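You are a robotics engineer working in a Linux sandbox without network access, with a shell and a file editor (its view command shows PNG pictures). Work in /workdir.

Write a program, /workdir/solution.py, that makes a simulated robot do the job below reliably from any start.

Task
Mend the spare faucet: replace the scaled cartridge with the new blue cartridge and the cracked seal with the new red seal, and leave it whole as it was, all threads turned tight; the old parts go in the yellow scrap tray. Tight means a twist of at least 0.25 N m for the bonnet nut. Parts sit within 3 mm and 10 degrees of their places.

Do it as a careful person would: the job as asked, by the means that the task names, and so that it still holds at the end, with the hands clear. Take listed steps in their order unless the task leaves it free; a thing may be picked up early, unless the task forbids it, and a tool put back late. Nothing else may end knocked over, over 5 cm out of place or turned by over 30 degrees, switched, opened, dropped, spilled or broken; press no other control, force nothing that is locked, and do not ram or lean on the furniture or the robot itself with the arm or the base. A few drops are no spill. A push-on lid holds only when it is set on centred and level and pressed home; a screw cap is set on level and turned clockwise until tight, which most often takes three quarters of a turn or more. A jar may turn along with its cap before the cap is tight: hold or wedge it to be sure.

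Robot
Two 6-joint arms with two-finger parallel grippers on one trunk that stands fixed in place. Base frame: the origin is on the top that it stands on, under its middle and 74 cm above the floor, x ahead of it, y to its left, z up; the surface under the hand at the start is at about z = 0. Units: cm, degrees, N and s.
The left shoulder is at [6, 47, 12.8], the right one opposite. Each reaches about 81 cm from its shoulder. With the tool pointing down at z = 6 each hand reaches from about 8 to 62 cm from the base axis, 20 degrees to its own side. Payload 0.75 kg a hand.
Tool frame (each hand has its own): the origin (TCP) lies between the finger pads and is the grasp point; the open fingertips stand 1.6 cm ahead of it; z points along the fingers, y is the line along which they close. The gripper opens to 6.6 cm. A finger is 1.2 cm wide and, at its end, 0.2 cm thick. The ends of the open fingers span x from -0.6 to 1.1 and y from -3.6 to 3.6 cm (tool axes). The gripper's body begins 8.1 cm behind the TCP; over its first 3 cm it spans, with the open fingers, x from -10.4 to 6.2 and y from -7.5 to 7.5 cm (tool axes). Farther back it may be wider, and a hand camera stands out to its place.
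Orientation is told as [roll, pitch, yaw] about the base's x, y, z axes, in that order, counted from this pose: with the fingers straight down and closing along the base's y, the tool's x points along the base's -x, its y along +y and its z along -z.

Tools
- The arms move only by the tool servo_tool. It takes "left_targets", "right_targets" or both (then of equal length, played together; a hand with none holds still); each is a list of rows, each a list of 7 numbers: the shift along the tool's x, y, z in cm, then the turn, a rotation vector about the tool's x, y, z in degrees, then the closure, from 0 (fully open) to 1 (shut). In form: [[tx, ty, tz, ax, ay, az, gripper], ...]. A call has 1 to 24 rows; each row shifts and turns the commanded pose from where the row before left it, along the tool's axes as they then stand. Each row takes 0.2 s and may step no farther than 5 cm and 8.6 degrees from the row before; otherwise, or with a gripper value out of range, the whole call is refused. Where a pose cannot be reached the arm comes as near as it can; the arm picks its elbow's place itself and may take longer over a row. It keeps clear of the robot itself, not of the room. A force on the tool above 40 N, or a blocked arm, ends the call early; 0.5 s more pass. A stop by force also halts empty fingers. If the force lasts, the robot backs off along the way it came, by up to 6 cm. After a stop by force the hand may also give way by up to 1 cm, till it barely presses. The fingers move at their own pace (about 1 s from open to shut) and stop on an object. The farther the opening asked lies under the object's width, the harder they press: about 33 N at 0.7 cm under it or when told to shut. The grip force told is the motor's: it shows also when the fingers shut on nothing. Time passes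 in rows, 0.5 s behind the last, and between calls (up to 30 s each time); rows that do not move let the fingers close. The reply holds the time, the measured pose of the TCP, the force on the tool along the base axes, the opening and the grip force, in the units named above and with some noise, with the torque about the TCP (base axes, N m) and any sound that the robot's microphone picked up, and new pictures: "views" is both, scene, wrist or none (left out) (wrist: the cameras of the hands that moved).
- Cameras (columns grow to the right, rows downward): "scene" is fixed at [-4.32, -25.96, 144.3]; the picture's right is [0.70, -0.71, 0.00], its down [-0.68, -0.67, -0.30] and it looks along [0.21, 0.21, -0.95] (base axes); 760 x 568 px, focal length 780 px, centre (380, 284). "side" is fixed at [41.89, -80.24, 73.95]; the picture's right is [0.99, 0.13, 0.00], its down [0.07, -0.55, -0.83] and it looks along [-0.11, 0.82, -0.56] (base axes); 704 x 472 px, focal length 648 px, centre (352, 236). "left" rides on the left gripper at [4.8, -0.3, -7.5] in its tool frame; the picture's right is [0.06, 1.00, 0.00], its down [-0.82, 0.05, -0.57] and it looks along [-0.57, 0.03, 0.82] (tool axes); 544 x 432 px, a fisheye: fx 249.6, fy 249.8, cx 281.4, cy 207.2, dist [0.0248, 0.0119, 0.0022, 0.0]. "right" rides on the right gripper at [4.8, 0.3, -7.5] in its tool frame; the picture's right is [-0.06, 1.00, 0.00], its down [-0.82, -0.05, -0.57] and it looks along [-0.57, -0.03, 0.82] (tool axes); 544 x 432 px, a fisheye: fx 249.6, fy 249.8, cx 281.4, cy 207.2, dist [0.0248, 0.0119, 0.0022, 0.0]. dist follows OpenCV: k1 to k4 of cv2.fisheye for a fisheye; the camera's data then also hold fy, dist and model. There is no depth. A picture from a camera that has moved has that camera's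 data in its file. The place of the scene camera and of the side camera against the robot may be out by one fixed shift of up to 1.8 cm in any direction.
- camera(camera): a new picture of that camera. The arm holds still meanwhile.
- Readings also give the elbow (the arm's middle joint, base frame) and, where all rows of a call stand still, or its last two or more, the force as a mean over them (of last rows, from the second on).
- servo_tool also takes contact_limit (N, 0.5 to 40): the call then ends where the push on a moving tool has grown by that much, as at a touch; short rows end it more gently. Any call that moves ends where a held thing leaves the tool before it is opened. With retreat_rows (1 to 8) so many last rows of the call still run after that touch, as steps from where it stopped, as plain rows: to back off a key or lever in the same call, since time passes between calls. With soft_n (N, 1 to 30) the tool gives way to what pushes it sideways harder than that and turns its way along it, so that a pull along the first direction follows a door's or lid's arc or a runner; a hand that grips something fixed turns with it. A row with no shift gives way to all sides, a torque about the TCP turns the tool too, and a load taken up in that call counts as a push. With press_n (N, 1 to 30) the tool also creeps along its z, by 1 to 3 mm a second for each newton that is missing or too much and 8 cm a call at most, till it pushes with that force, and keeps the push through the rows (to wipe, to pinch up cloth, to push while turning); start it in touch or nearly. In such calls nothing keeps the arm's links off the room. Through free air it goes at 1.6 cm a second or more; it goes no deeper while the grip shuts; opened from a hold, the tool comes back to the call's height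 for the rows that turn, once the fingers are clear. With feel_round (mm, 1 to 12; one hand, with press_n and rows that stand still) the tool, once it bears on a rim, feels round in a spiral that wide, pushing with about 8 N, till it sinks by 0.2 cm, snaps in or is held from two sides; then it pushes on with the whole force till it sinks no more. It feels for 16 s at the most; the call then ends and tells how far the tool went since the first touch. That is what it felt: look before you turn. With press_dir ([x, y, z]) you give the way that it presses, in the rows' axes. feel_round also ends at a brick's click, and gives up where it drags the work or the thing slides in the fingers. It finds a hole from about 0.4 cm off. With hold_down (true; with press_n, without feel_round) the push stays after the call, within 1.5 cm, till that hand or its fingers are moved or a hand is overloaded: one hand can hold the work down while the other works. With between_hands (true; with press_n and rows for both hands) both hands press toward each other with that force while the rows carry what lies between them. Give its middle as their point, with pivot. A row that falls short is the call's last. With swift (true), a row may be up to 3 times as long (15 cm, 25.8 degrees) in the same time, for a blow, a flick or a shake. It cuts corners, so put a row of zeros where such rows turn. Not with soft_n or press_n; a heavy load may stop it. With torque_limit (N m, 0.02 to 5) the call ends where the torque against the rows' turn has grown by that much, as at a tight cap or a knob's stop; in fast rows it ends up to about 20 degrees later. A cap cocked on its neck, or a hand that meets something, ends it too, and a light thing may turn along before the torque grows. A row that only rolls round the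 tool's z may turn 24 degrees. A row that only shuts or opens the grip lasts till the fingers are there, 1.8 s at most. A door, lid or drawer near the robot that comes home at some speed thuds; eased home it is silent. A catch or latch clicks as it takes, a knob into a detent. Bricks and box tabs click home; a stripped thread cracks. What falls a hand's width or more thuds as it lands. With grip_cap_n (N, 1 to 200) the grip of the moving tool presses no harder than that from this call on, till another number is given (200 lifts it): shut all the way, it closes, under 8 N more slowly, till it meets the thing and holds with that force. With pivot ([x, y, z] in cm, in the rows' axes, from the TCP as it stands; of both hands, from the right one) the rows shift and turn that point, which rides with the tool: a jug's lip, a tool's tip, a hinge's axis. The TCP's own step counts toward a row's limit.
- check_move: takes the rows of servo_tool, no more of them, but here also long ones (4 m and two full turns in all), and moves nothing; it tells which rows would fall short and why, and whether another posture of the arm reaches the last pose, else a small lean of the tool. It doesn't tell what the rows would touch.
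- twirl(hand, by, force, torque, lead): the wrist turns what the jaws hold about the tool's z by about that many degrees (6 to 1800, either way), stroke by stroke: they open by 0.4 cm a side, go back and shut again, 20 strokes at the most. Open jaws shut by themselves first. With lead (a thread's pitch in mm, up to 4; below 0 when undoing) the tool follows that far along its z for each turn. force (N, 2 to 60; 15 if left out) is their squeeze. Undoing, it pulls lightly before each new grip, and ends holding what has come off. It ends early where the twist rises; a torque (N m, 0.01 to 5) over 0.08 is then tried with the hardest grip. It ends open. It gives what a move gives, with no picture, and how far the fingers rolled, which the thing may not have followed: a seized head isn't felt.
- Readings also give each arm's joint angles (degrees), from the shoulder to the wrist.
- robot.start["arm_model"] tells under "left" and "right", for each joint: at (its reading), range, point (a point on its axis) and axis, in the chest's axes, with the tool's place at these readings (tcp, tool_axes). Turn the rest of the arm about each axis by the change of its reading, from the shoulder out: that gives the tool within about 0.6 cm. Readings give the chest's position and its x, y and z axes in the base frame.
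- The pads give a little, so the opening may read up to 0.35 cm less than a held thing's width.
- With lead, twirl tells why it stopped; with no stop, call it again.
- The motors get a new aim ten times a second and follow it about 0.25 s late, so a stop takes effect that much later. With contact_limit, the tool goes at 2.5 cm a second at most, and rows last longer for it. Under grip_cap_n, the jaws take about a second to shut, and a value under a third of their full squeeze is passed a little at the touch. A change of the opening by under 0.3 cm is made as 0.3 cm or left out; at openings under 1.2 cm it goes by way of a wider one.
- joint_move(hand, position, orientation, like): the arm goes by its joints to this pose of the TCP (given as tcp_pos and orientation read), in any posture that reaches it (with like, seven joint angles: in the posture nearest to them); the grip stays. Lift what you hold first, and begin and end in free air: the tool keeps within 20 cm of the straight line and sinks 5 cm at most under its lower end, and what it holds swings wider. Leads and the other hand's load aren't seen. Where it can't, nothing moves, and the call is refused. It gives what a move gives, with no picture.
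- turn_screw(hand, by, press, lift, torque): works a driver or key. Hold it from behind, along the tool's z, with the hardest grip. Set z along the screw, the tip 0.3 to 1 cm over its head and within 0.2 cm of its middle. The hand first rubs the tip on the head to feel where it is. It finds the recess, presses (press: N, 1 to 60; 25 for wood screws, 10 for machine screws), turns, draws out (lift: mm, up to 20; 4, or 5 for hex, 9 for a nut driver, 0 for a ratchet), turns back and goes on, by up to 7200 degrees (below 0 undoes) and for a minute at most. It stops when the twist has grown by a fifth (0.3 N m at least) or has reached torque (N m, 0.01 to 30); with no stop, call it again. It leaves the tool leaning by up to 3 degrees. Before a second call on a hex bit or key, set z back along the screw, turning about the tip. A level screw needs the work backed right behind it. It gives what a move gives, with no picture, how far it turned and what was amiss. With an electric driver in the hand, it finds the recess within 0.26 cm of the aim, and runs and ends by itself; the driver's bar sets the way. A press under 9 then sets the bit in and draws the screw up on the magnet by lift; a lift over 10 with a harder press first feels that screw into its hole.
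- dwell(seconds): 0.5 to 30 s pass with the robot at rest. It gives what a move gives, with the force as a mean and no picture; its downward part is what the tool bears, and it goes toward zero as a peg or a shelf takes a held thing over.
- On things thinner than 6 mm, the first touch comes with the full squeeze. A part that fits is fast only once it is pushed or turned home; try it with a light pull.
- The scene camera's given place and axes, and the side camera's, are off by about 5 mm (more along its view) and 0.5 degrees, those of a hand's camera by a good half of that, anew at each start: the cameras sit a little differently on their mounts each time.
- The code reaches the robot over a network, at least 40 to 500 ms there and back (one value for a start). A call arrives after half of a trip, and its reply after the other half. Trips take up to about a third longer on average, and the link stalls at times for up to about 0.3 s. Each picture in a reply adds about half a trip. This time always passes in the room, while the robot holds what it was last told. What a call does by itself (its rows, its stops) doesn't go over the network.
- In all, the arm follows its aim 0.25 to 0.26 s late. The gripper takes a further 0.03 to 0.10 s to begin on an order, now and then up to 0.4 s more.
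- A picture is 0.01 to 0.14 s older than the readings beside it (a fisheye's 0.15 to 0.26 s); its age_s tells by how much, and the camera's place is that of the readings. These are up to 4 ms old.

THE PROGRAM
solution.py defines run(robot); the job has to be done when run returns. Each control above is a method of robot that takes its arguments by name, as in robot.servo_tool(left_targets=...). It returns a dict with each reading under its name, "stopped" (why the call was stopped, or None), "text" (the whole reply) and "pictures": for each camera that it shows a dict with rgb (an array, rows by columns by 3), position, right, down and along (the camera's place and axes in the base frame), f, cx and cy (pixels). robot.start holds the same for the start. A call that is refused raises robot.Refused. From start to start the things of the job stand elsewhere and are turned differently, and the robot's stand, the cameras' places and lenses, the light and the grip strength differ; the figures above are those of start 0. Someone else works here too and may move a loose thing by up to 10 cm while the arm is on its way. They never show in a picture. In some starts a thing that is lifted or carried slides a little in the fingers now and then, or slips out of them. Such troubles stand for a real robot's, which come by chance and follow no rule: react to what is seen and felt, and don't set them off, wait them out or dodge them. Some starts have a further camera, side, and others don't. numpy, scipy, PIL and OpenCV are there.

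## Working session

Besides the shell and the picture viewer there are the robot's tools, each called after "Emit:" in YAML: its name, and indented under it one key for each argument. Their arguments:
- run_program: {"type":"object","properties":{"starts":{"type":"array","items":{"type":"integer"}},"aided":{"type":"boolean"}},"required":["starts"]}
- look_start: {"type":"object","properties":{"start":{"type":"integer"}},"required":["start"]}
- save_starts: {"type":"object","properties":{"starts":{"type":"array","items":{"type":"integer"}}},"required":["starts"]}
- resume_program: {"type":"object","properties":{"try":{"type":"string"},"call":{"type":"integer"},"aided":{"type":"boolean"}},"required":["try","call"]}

Start 0 reads:
t: 0.0
left_tcp_pos: [28.1, 21.54, 31.11]
left_orientation: [0.6, 0.5, -0.1]
left_wrist_force: [0.5, -0.1, 0.0]
left_ft_torque: [-0.02, -0.02, -0.01]
left_width: 6.59
left_grip_force: 0.0
left_joint angles: [49.0, -1.6, 0.0, 75.9, 0.0, 106.6, 48.9]
left_elbow: [9.4, 43.09, 43.01]
right_tcp_pos: [30.1, -46.97, 32.52]
right_orientation: [0.1, 0.6, 0.0]
right_wrist_force: [0.3, 0.6, -0.3]
right_ft_torque: [0.02, 0.02, 0.0]
right_width: 6.59
right_grip_force: 0.1
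right_joint angles: [0.0, -19.1, 0.0, 90.9, 0.1, 108.9, 0.0]
right_elbow: [1.8, -47.0, 43.09]
chest position: [-0.01, 0.01, 12.81]
chest axes: [[1.0, 0.0, 0.0], [0.0, 1.0, 0.0], [0.0, 0.0, 1.0]]
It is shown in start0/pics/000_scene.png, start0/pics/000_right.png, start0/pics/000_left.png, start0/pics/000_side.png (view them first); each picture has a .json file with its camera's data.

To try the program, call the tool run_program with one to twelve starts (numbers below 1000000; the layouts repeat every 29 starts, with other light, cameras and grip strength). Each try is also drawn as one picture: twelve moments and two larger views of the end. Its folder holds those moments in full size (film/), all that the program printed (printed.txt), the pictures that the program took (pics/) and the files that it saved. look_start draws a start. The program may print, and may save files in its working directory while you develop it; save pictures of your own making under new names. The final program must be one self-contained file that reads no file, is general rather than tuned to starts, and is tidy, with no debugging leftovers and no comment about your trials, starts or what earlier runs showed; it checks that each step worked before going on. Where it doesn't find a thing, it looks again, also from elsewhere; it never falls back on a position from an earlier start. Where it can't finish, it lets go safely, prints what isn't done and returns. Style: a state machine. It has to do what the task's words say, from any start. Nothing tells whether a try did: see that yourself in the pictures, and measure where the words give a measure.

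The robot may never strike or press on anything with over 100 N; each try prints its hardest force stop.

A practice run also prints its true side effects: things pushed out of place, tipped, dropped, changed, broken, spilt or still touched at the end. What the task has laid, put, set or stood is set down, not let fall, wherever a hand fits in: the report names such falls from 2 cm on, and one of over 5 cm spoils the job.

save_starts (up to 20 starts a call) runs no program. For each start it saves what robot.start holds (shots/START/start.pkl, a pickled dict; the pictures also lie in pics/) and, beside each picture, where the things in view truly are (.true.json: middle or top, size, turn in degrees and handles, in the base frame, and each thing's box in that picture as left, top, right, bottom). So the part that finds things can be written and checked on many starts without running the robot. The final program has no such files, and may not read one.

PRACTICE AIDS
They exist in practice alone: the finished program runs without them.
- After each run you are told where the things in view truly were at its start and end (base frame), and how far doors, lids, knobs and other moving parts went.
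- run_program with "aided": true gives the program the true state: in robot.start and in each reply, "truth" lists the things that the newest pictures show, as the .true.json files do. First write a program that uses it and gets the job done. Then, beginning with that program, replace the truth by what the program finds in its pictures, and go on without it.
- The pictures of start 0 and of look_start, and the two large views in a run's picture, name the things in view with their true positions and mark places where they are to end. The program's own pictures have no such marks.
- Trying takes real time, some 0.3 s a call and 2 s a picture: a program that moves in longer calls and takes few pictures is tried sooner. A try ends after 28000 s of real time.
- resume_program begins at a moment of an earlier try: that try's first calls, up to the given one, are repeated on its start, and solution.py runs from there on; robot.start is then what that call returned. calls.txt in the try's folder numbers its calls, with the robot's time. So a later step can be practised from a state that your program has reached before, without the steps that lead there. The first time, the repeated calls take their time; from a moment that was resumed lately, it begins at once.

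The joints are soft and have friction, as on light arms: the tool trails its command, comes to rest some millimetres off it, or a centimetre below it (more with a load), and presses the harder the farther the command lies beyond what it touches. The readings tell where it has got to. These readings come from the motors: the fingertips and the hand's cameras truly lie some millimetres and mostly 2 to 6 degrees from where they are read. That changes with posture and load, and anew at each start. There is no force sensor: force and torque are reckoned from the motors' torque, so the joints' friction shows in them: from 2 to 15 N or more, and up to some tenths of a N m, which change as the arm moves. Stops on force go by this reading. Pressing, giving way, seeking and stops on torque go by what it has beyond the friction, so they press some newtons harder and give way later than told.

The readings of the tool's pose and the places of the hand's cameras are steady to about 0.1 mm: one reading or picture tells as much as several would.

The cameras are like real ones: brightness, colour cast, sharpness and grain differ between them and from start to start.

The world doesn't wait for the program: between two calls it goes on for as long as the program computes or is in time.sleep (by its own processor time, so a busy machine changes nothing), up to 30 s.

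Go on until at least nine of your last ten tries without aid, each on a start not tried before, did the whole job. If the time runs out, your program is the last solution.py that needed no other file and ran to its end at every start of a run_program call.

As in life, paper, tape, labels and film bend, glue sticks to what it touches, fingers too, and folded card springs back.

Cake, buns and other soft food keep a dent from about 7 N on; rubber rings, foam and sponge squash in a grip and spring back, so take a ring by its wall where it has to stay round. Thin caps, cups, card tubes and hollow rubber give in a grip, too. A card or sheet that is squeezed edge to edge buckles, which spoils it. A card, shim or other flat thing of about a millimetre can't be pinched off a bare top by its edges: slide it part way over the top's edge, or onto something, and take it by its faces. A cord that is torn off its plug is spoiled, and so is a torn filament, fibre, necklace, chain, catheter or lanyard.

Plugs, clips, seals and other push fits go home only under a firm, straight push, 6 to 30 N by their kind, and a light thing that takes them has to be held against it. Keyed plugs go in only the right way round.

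```bash
cd /workdir; ls -laR . | head -50; cat start0/pics/*.json; nproc; free -g; python3 -c "import cv2, scipy, numpy, sys; print(cv2.__version__, scipy.__version__, numpy.__version__, sys.version)"; pip list 2>/dev/null
```

```text
.:
total 16
drwxr-xr-x  4 agent agent 4096 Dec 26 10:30 .
drwxr-xr-x 22 root  root  4096 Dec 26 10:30 ..
drwxr-xr-x  2 agent agent 4096 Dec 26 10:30 pics
drwxr-xr-x  3 agent agent 4096 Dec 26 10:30 start0

./pics:
total 8
drwxr-xr-x 2 agent agent 4096 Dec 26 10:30 .
drwxr-xr-x 4 agent agent 4096 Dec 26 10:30 ..

./start0:
total 12
drwxr-xr-x 3 agent agent 4096 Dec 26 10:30 .
drwxr-xr-x 4 agent agent 4096 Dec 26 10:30 ..
drwxr-xr-x 2 agent agent 4096 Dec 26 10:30 pics

./start0/pics:
total 1752
drwxr-xr-x 2 agent agent   4096 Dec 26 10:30 .
drwxr-xr-x 3 agent agent   4096 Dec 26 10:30 ..
-rw-r--r-- 1 agent agent    263 Jan  1  1970 000_left.json
-rw-r--r-- 1 agent agent 366747 Jan  1  1970 000_left.png
-rw-r--r-- 1 agent agent    268 Jan  1  1970 000_right.json
-rw-r--r-- 1 agent agent 263129 Jan  1  1970 000_right.png
-rw-r--r-- 1 agent agent    196 Jan  1  1970 000_scene.json
-rw-r--r-- 1 agent agent 657223 Jan  1  1970 000_scene.png
-rw-r--r-- 1 agent agent    194 Jan  1  1970 000_side.json
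-rw-r--r-- 1 agent agent 472539 Jan  1  1970 000_side.png
{"position": [23.41, 21.16, 38.65], "right": [-0.059, 0.9982, 0.011], "down": [0.8222, 0.0423, 0.5675], "along": [0.566, 0.0425, -0.8233], "f": 249.6, "cx": 281.4, "cy": 207.2, "fy": 249.8, "dist": [0.0248, 0.0119, 0.0022, 0.0], "model": "fisheye", "age_s": 0.19}{"position": [25.44, -46.68, 40.11], "right": [0.0579, 0.9984, -0.0004], "down": [0.8232, -0.0476, 0.5657], "along": [0.5647, -0.0331, -0.8247], "f": 249.6, "cx": 281.4, "cy": 207.2, "fy": 249.8, "dist": [0.0248, 0.0119, 0.0022, 0.0], "model": "fisheye", "age_s": 0.2}{"position": [-4.32, -25.96, 144.3], "right": [0.7002, -0.7139, 0.0], "down": [-0.6814, -0.6683, -0.2983], "along": [0.2129, 0.2088, -0.9545], "f": 780.3, "cx": 380.0, "cy": 284.0, "age_s": 0.093}{"position": [41.89, -80.24, 73.95], "right": [0.9918, 0.1275, 0.0], "down": [0.0712, -0.5533, -0.8299], "along": [-0.1058, 0.8231, -0.5579], "f": 648.4, "cx": 352.0, "cy": 236.0, "age_s": 0.09}2
               total        used        free      shared  buff/cache   available
Mem:               3           0           3           0           0           3
Swap:              0           0           0
4.12.0 1.16.1 2.3.5 3.13.15 (main, Aug  5 2026, 12:25:43) [GCC 15.3.0]
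```

View /workdir/start0/pics/000_scene.png

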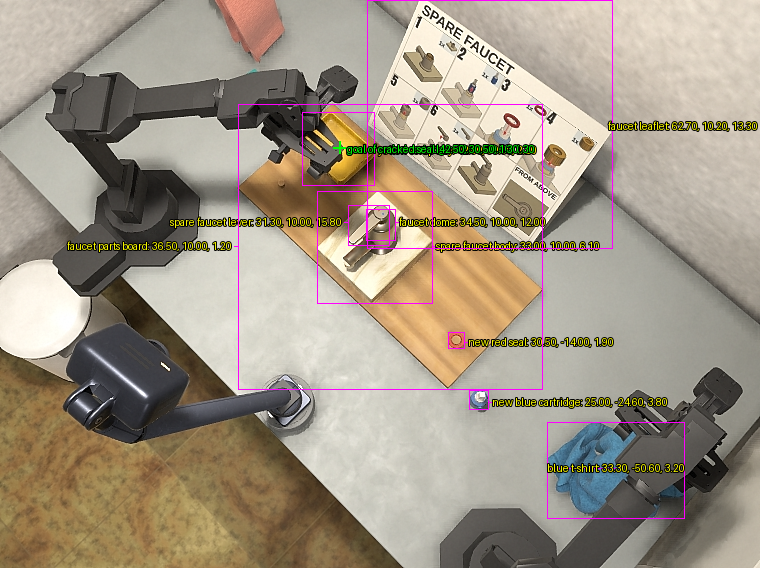

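View /workdir/start0/pics/000_right.png

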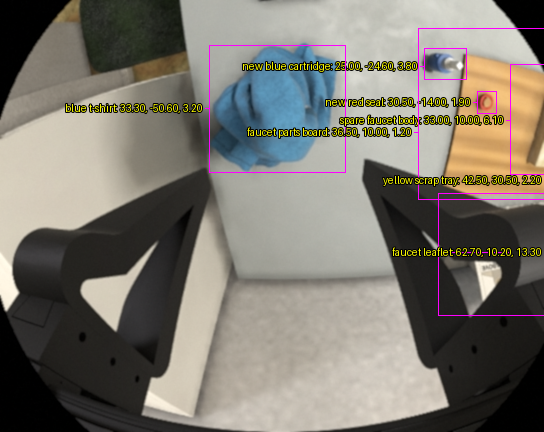

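View /workdir/start0/pics/000_left.png

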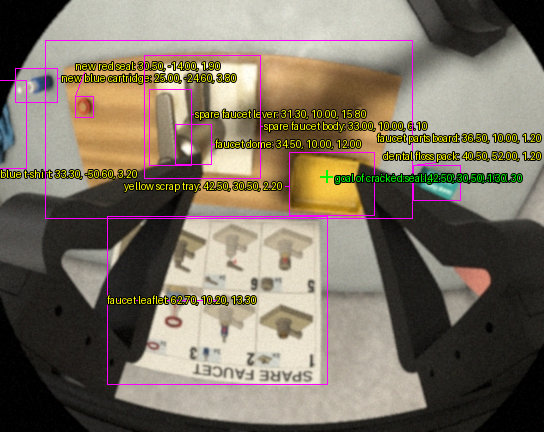

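View /workdir/start0/pics/000_side.png

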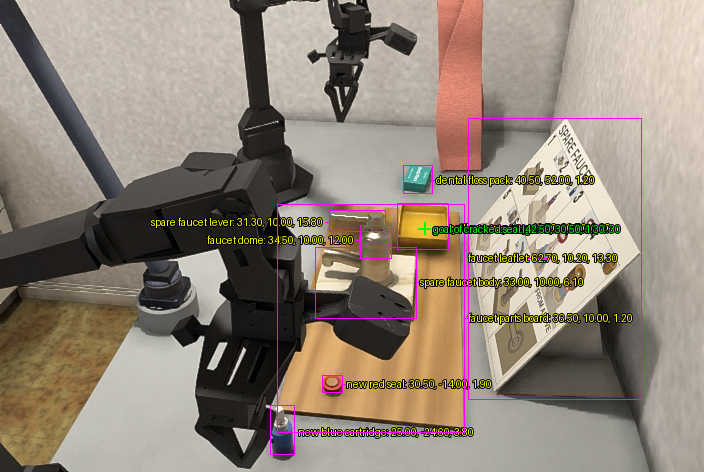

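Emit:
save_starts:
  starts: [0,1,2,3,4,5,6,7,8,9,10,11,12,13,14,15,16,17,18,19]

```text
shots/0: start.pkl, pics/000_scene.true.json, pics/000_right.true.json, pics/000_left.true.json, pics/000_side.true.json
shots/1: start.pkl, pics/000_scene.true.json, pics/000_right.true.json, pics/000_left.true.json, pics/000_side.true.json
shots/2: start.pkl, pics/000_scene.true.json, pics/000_right.true.json, pics/000_left.true.json, pics/000_side.true.json
shots/3: start.pkl, pics/000_scene.true.json, pics/000_right.true.json, pics/000_left.true.json, pics/000_side.true.json
shots/4: start.pkl, pics/000_scene.true.json, pics/000_right.true.json, pics/000_left.true.json, pics/000_side.true.json
shots/5: start.pkl, pics/000_scene.true.json, pics/000_right.true.json, pics/000_left.true.json, pics/000_side.true.json
shots/6: start.pkl, pics/000_scene.true.json, pics/000_right.true.json, pics/000_left.true.json, pics/000_side.true.json
shots/7: start.pkl, pics/000_scene.true.json, pics/000_right.true.json, pics/000_left.true.json, pics/000_side.true.json
shots/8: start.pkl, pics/000_scene.true.json, pics/000_right.true.json, pics/000_left.true.json, pics/000_side.true.json
shots/9: start.pkl, pics/000_scene.true.json, pics/000_right.true.json, pics/000_left.true.json, pics/000_side.true.json
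shots/10: start.pkl, pics/000_scene.true.json, pics/000_right.true.json, pics/000_left.true.json, pics/000_side.true.json
shots/11: start.pkl, pics/000_scene.true.json, pics/000_right.true.json, pics/000_left.true.json, pics/000_side.true.json
shots/12: start.pkl, pics/000_scene.true.json, pics/000_right.true.json, pics/000_left.true.json, pics/000_side.true.json
shots/13: start.pkl, pics/000_scene.true.json, pics/000_right.true.json, pics/000_left.true.json, pics/000_side.true.json
shots/14: start.pkl, pics/000_scene.true.json, pics/000_right.true.json, pics/000_left.true.json, pics/000_side.true.json
shots/15: start.pkl, pics/000_scene.true.json, pics/000_right.true.json, pics/000_left.true.json, pics/000_side.true.json
shots/16: start.pkl, pics/000_scene.true.json, pics/000_right.true.json, pics/000_left.true.json, pics/000_side.true.json
shots/17: start.pkl, pics/000_scene.true.json, pics/000_right.true.json, pics/000_left.true.json, pics/000_side.true.json
shots/18: start.pkl, pics/000_scene.true.json, pics/000_right.true.json, pics/000_left.true.json, pics/000_side.true.json
shots/19: start.pkl, pics/000_scene.true.json, pics/000_right.true.json, pics/000_left.true.json, pics/000_side.true.json
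```

Emit:
save_starts:
  starts: [20,21,22,23,24,25,26,27,28]

```text
shots/20: start.pkl, pics/000_scene.true.json, pics/000_right.true.json, pics/000_left.true.json, pics/000_side.true.json
shots/21: start.pkl, pics/000_scene.true.json, pics/000_right.true.json, pics/000_left.true.json, pics/000_side.true.json
shots/22: start.pkl, pics/000_scene.true.json, pics/000_right.true.json, pics/000_left.true.json, pics/000_side.true.json
shots/23: start.pkl, pics/000_scene.true.json, pics/000_right.true.json, pics/000_left.true.json, pics/000_side.true.json
shots/24: start.pkl, pics/000_scene.true.json, pics/000_right.true.json, pics/000_left.true.json, pics/000_side.true.json
shots/25: start.pkl, pics/000_scene.true.json, pics/000_right.true.json, pics/000_left.true.json, pics/000_side.true.json
shots/26: start.pkl, pics/000_scene.true.json, pics/000_right.true.json, pics/000_left.true.json, pics/000_side.true.json
shots/27: start.pkl, pics/000_scene.true.json, pics/000_right.true.json, pics/000_left.true.json, pics/000_side.true.json
shots/28: start.pkl, pics/000_scene.true.json, pics/000_right.true.json, pics/000_left.true.json, pics/000_side.true.json
```

```bash
cd /workdir; ls -R shots/0; cat shots/0/pics/000_scene.true.json; python3 -c "
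import pickle
s=pickle.load(open('shots/0/start.pkl','rb'))
for k,v in s.items():
    if k=='pictures':
        for c,p in v.items(): print(c,{a:(b if a!='rgb' else b.shape) for a,b in p.items()})
    else: print(k,repr(v))
"
```

```text
shots/0:
pics
start.pkl

shots/0/pics:
000_left.json
000_left.png
000_left.true.json
000_right.json
000_right.png
000_right.true.json
000_scene.json
000_scene.png
000_scene.true.json
000_side.json
000_side.png
000_side.true.json
{"time_s": 0.0, "things": [{"name": "new blue cartridge", "centre": [25.0, -24.6, 3.8], "size": [3.0, 3.3, 7.5], "yaw": 138.0, "tilt": 0, "foot_top_z": [0.0, 7.5], "box": [469, 390, 488, 409]}, {"name": "new red seal", "centre": [30.5, -14.0, 1.9], "size": [2.9, 2.9, 0.4], "yaw": 90.0, "tilt": 0, "foot_top_z": [1.7, 2.1], "box": [448, 332, 464, 348]}, {"name": "faucet dome", "centre": [34.5, 10.0, 12.0], "size": [5.2, 5.2, 4.2], "yaw": -90.0, "tilt": 0, "foot_top_z": [9.9, 14.1], "box": [366, 209, 395, 240]}, {"name": "spare faucet lever", "centre": [31.3, 10.0, 15.8], "size": [3.0, 9.3, 2.4], "yaw": -90.0, "tilt": 0, "foot_top_z": [14.6, 17.0], "box": [348, 205, 389, 245]}, {"name": "yellow scrap tray inside", "top": [42.5, 30.5, 1.3], "size": [12.0, 9.0], "yaw": 90.0}, {"name": "blue t-shirt", "centre": [33.3, -50.6, 3.2], "corners": [[23.2, -45.5, 0.4], [38.0, -62.3, 0.8], [43.2, -54.0, 0.2], [26.2, -40.6, 0.4]], "top_z": 11.1, "own_corners": [[25.4, -51.0, 0.1], [32.6, -50.2, 0.1], [38.2, -60.4, 0.1], [27.8, -42.9, 0.1]], "lies_open": 0.21, "neck": [41.7, -52.9, 0.5], "box": [547, 422, 684, 518]}, {"name": "spare faucet body", "centre": [33.0, 10.0, 6.1], "size": [15.0, 17.0, 10.4], "yaw": -90.0, "tilt": 0, "foot_top_z": [0.9, 11.3], "box": [317, 191, 432, 303]}, {"name": "faucet parts board", "centre": [36.5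, 10.0, 1.2], "size": [58.0, 27.0, 2.3], "yaw": -90.0, "tilt": 0, "foot_top_z": [0.0, 2.3], "box": [238, 104, 542, 389]}, {"name": "yellow scrap tray", "centre": [42.5, 30.5, 2.2], "size": [13.0, 10.0, 2.5], "yaw": -90.0, "tilt": 0, "foot_top_z": [0.9, 3.4], "box": [302, 112, 374, 185]}, {"name": "faucet leaflet", "centre": [62.7, 10.2, 13.3], "size": [42.0, 19.3, 26.5], "yaw": -86.0, "tilt": 0, "foot_top_z": [0.0, 26.5], "box": [367, 0, 612, 248]}, {"name": "dental floss pack", "centre": [40.5, 52.0, 1.2], "size": [8.5, 5.2, 2.4], "yaw": -98.0, "tilt": 0, "foot_top_z": [0.0, 2.4]}]}stopped None
text 't: 0.0\nleft_tcp_pos: [28.1, 21.54, 31.11]\nleft_orientation: [0.6, 0.5, -0.1]\nleft_wrist_force: [0.5, -0.1, 0.0]\nleft_ft_torque: [-0.02, -0.02, -0.01]\nleft_width: 6.59\nleft_grip_force: 0.0\nleft_joint angles: [49.0, -1.6, 0.0, 75.9, 0.0, 106.6, 48.9]\nleft_elbow: [9.4, 43.09, 43.01]\nright_tcp_pos: [30.1, -46.97, 32.52]\nright_orientation: [0.1, 0.6, 0.0]\nright_wrist_force: [0.3, 0.6, -0.3]\nright_ft_torque: [0.02, 0.02, 0.0]\nright_width: 6.59\nright_grip_force: 0.1\nright_joint angles: [0.0, -19.1, 0.0, 90.9, 0.1, 108.9, 0.0]\nright_elbow: [1.8, -47.0, 43.09]\nchest position: [-0.01, 0.01, 12.81]\nchest axes: [[1.0, 0.0, 0.0], [0.0, 1.0, 0.0], [0.0, 0.0, 1.0]]'
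t 0.0
left_tcp_pos [28.1, 21.54, 31.11]
left_orientation [0.6, 0.5, -0.1]
left_wrist_force [0.5, -0.1, 0.0]
left_ft_torque [-0.02, -0.02, -0.01]
left_width 6.59
left_grip_force 0.0
left_joint angles [49.0, -1.6, 0.0, 75.9, 0.0, 106.6, 48.9]
left_elbow [9.4, 43.09, 43.01]
right_tcp_pos [30.1, -46.97, 32.52]
right_orientation [0.1, 0.6, 0.0]
right_wrist_force [0.3, 0.6, -0.3]
right_ft_torque [0.02, 0.02, 0.0]
right_width 6.59
right_grip_force 0.1
right_joint angles [0.0, -19.1, 0.0, 90.9, 0.1, 108.9, 0.0]
right_elbow [1.8, -47.0, 43.09]
chest position [-0.01, 0.01, 12.81]
chest axes [[1.0, 0.0, 0.0], [0.0, 1.0, 0.0], [0.0, 0.0, 1.0]]
scene {'position': array([ -4.32, -25.96, 144.3 ]), 'right': array([ 0.7002, -0.7139,  0.    ]), 'down': array([-0.6814, -0.6683, -0.2983]), 'along': array([ 0.2129,  0.2088, -0.9545]), 'f': 780.3, 'cx': 380.0, 'cy': 284.0, 'age_s': 0.093, 'rgb': (568, 760, 3)}
right {'position': array([ 25.44, -46.68,  40.11]), 'right': array([ 5.790e-02,  9.984e-01, -4.000e-04]), 'down': array([ 0.8232, -0.0476,  0.5657]), 'along': array([ 0.5647, -0.0331, -0.8247]), 'f': 249.6, 'cx': 281.4, 'cy': 207.2, 'fy': 249.8, 'dist': array([0.0248, 0.0119, 0.0022, 0.    ]), 'model': 'fisheye', 'age_s': 0.2, 'rgb': (432, 544, 3)}
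left {'position': array([23.41, 21.16, 38.65]), 'right': array([-0.059 ,  0.9982,  0.011 ]), 'down': array([0.8222, 0.0423, 0.5675]), 'along': array([ 0.566 ,  0.0425, -0.8233]), 'f': 249.6, 'cx': 281.4, 'cy': 207.2, 'fy': 249.8, 'dist': array([0.0248, 0.0119, 0.0022, 0.    ]), 'model': 'fisheye', 'age_s': 0.19, 'rgb': (432, 544, 3)}
side {'position': array([ 41.89, -80.24,  73.95]), 'right': array([0.9918, 0.1275, 0.    ]), 'down': array([ 0.0712, -0.5533, -0.8299]), 'along': array([-0.1058,  0.8231, -0.5579]), 'f': 648.4, 'cx': 352.0, 'cy': 236.0, 'age_s': 0.09, 'rgb': (472, 704, 3)}
arm_model {'left': {'at': [49.05, -1.56, 0.0, 75.86, 0.0, 106.56, 48.89], 'range': [[-175.0, 175.0], [-104.0, 70.0], [0.0, 0.0], [2.0, 178.0], [-175.0, 175.0], [-105.0, 126.0], [-175.0, 175.0]], 'point': [[6.0, 47.0, -4.8], [6.0, 47.0, 0.0], [6.0, 47.0, 0.0], [9.36, 43.12, 30.15], [21.98, 28.58, 35.57], [28.29, 21.31, 38.28], [28.19, 21.43, 27.8]], 'axis': [[0.0, 0.0, -1.0], [0.7553, 0.6554, 0.0], [0.0, 0.0, 0.0], [0.7553, 0.6554, 0.0], [-0.6309, 0.7271, -0.2707], [0.7553, 0.6554, 0.0], [0.0098, -0.0113, 0.9999]], 'slides': [False, False, False, False, False, False, False], 'tcp': [28.1, 21.54, 18.3], 'tool_axes': [[-1.0, 0.0019, 0.009], [0.002, 0.9999, 0.0113], [-0.009, 0.0113, -0.9999]]}, 'right': {'at': [0.03, -19.09, 0.0, 90.87, 0.06, 108.88, -0.04], 'range': [[-175.0, 175.0], [-104.0, 70.0], [0.0, 0.0], [2.0, 178.0], [-175.0, 175.0], [-105.0, 126.0], [-175.0, 175.0]], 'point': [[6.0, -47.0, -4.8], [6.0, -47.0, 0.0], [6.0, -47.0, 0.0], [1.82, -47.0, 30.3], [20.81, -46.99, 36.56], [30.31, -46.99, 39.68], [30.19, -46.98, 29.21]], 'axis': [[0.0, 0.0, 1.0], [-0.0005, 1.0, 0.0], [0.0, 0.0, 0.0], [-0.0005, 1.0, 0.0], [0.9498, 0.0005, 0.3127], [-0.0008, 1.0, 0.0009], [-0.0115, 0.0009, -0.9999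]], 'slides': [False, False, False, False, False, False, False], 'tcp': [30.09, -46.97, 19.71], 'tool_axes': [[-0.9999, -0.0007, 0.0107], [-0.0007, 1.0, 0.0009], [-0.0107, 0.0009, -0.9999]]}}
```

```bash
cd /workdir; python3 -c "
import json,glob,pickle
for i in range(29):
    th={}
    for f in glob.glob(f'shots/{i}/pics/*.true.json'):
        for t in json.load(open(f))['things']: th[t['name']]=t
    s=pickle.load(open(f'shots/{i}/start.pkl','rb'))
    print(i,[k for k in s if isinstance(s[k],dict) and 'rgb' in s[k]], s['left_tcp_pos'],s['right_tcp_pos'],s['chest position'], s['scene']['position'])
    for n,t in th.items():
        if 'centre' in t and ('faucet' in n or 'new' in n or 'scrap' in n): print('    ',n,t['centre'],t.get('size'),t.get('yaw'),t.get('tilt'))
    print('     others',[(n,t.get('centre')) for n,t in th.items() if not ('faucet' in n or 'new' in n or 'scrap' in n)])
"
```

```text
Traceback (most recent call last):
  File "<string>", line 8, in <module>
    print(i,[k for k in s if isinstance(s[k],dict) and 'rgb' in s[k]], s['left_tcp_pos'],s['right_tcp_pos'],s['chest position'], s['scene']['position'])
                                                                                                                                 ~^^^^^^^^^
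KeyError: 'scene'
```

```bash
cd /workdir; python3 -c "
import cv2, numpy as np
ims=[cv2.imread(f'shots/{i}/pics/000_scene.png') for i in range(29)]
print([im.shape for im in ims])
for k in range(0,29,6):
    t=[cv2.resize(im,(640,480)) for im in ims[k:k+6]]
    while len(t)<6: t.append(np.zeros_like(t[0]))
    cv2.imwrite(f'pics/m{k//6}.png',np.vstack([np.hstack(t[:3]),np.hstack(t[3:])]))
im=ims[0][0:250,367:612]
cv2.imwrite('pics/leaf.png',cv2.resize(im,None,fx=4,fy=4,interpolation=cv2.INTER_CUBIC))
"
```

```text
[(568, 760, 3), (568, 760, 3), (568, 760, 3), (568, 760, 3), (568, 760, 3), (568, 760, 3), (568, 760, 3), (568, 760, 3), (568, 760, 3), (568, 760, 3), (568, 760, 3), (568, 760, 3), (568, 760, 3), (568, 760, 3), (568, 760, 3), (568, 760, 3), (568, 760, 3), (568, 760, 3), (568, 760, 3), (568, 760, 3), (568, 760, 3), (568, 760, 3), (568, 760, 3), (568, 760, 3), (568, 760, 3), (568, 760, 3), (568, 760, 3), (568, 760, 3), (568, 760, 3)]
```

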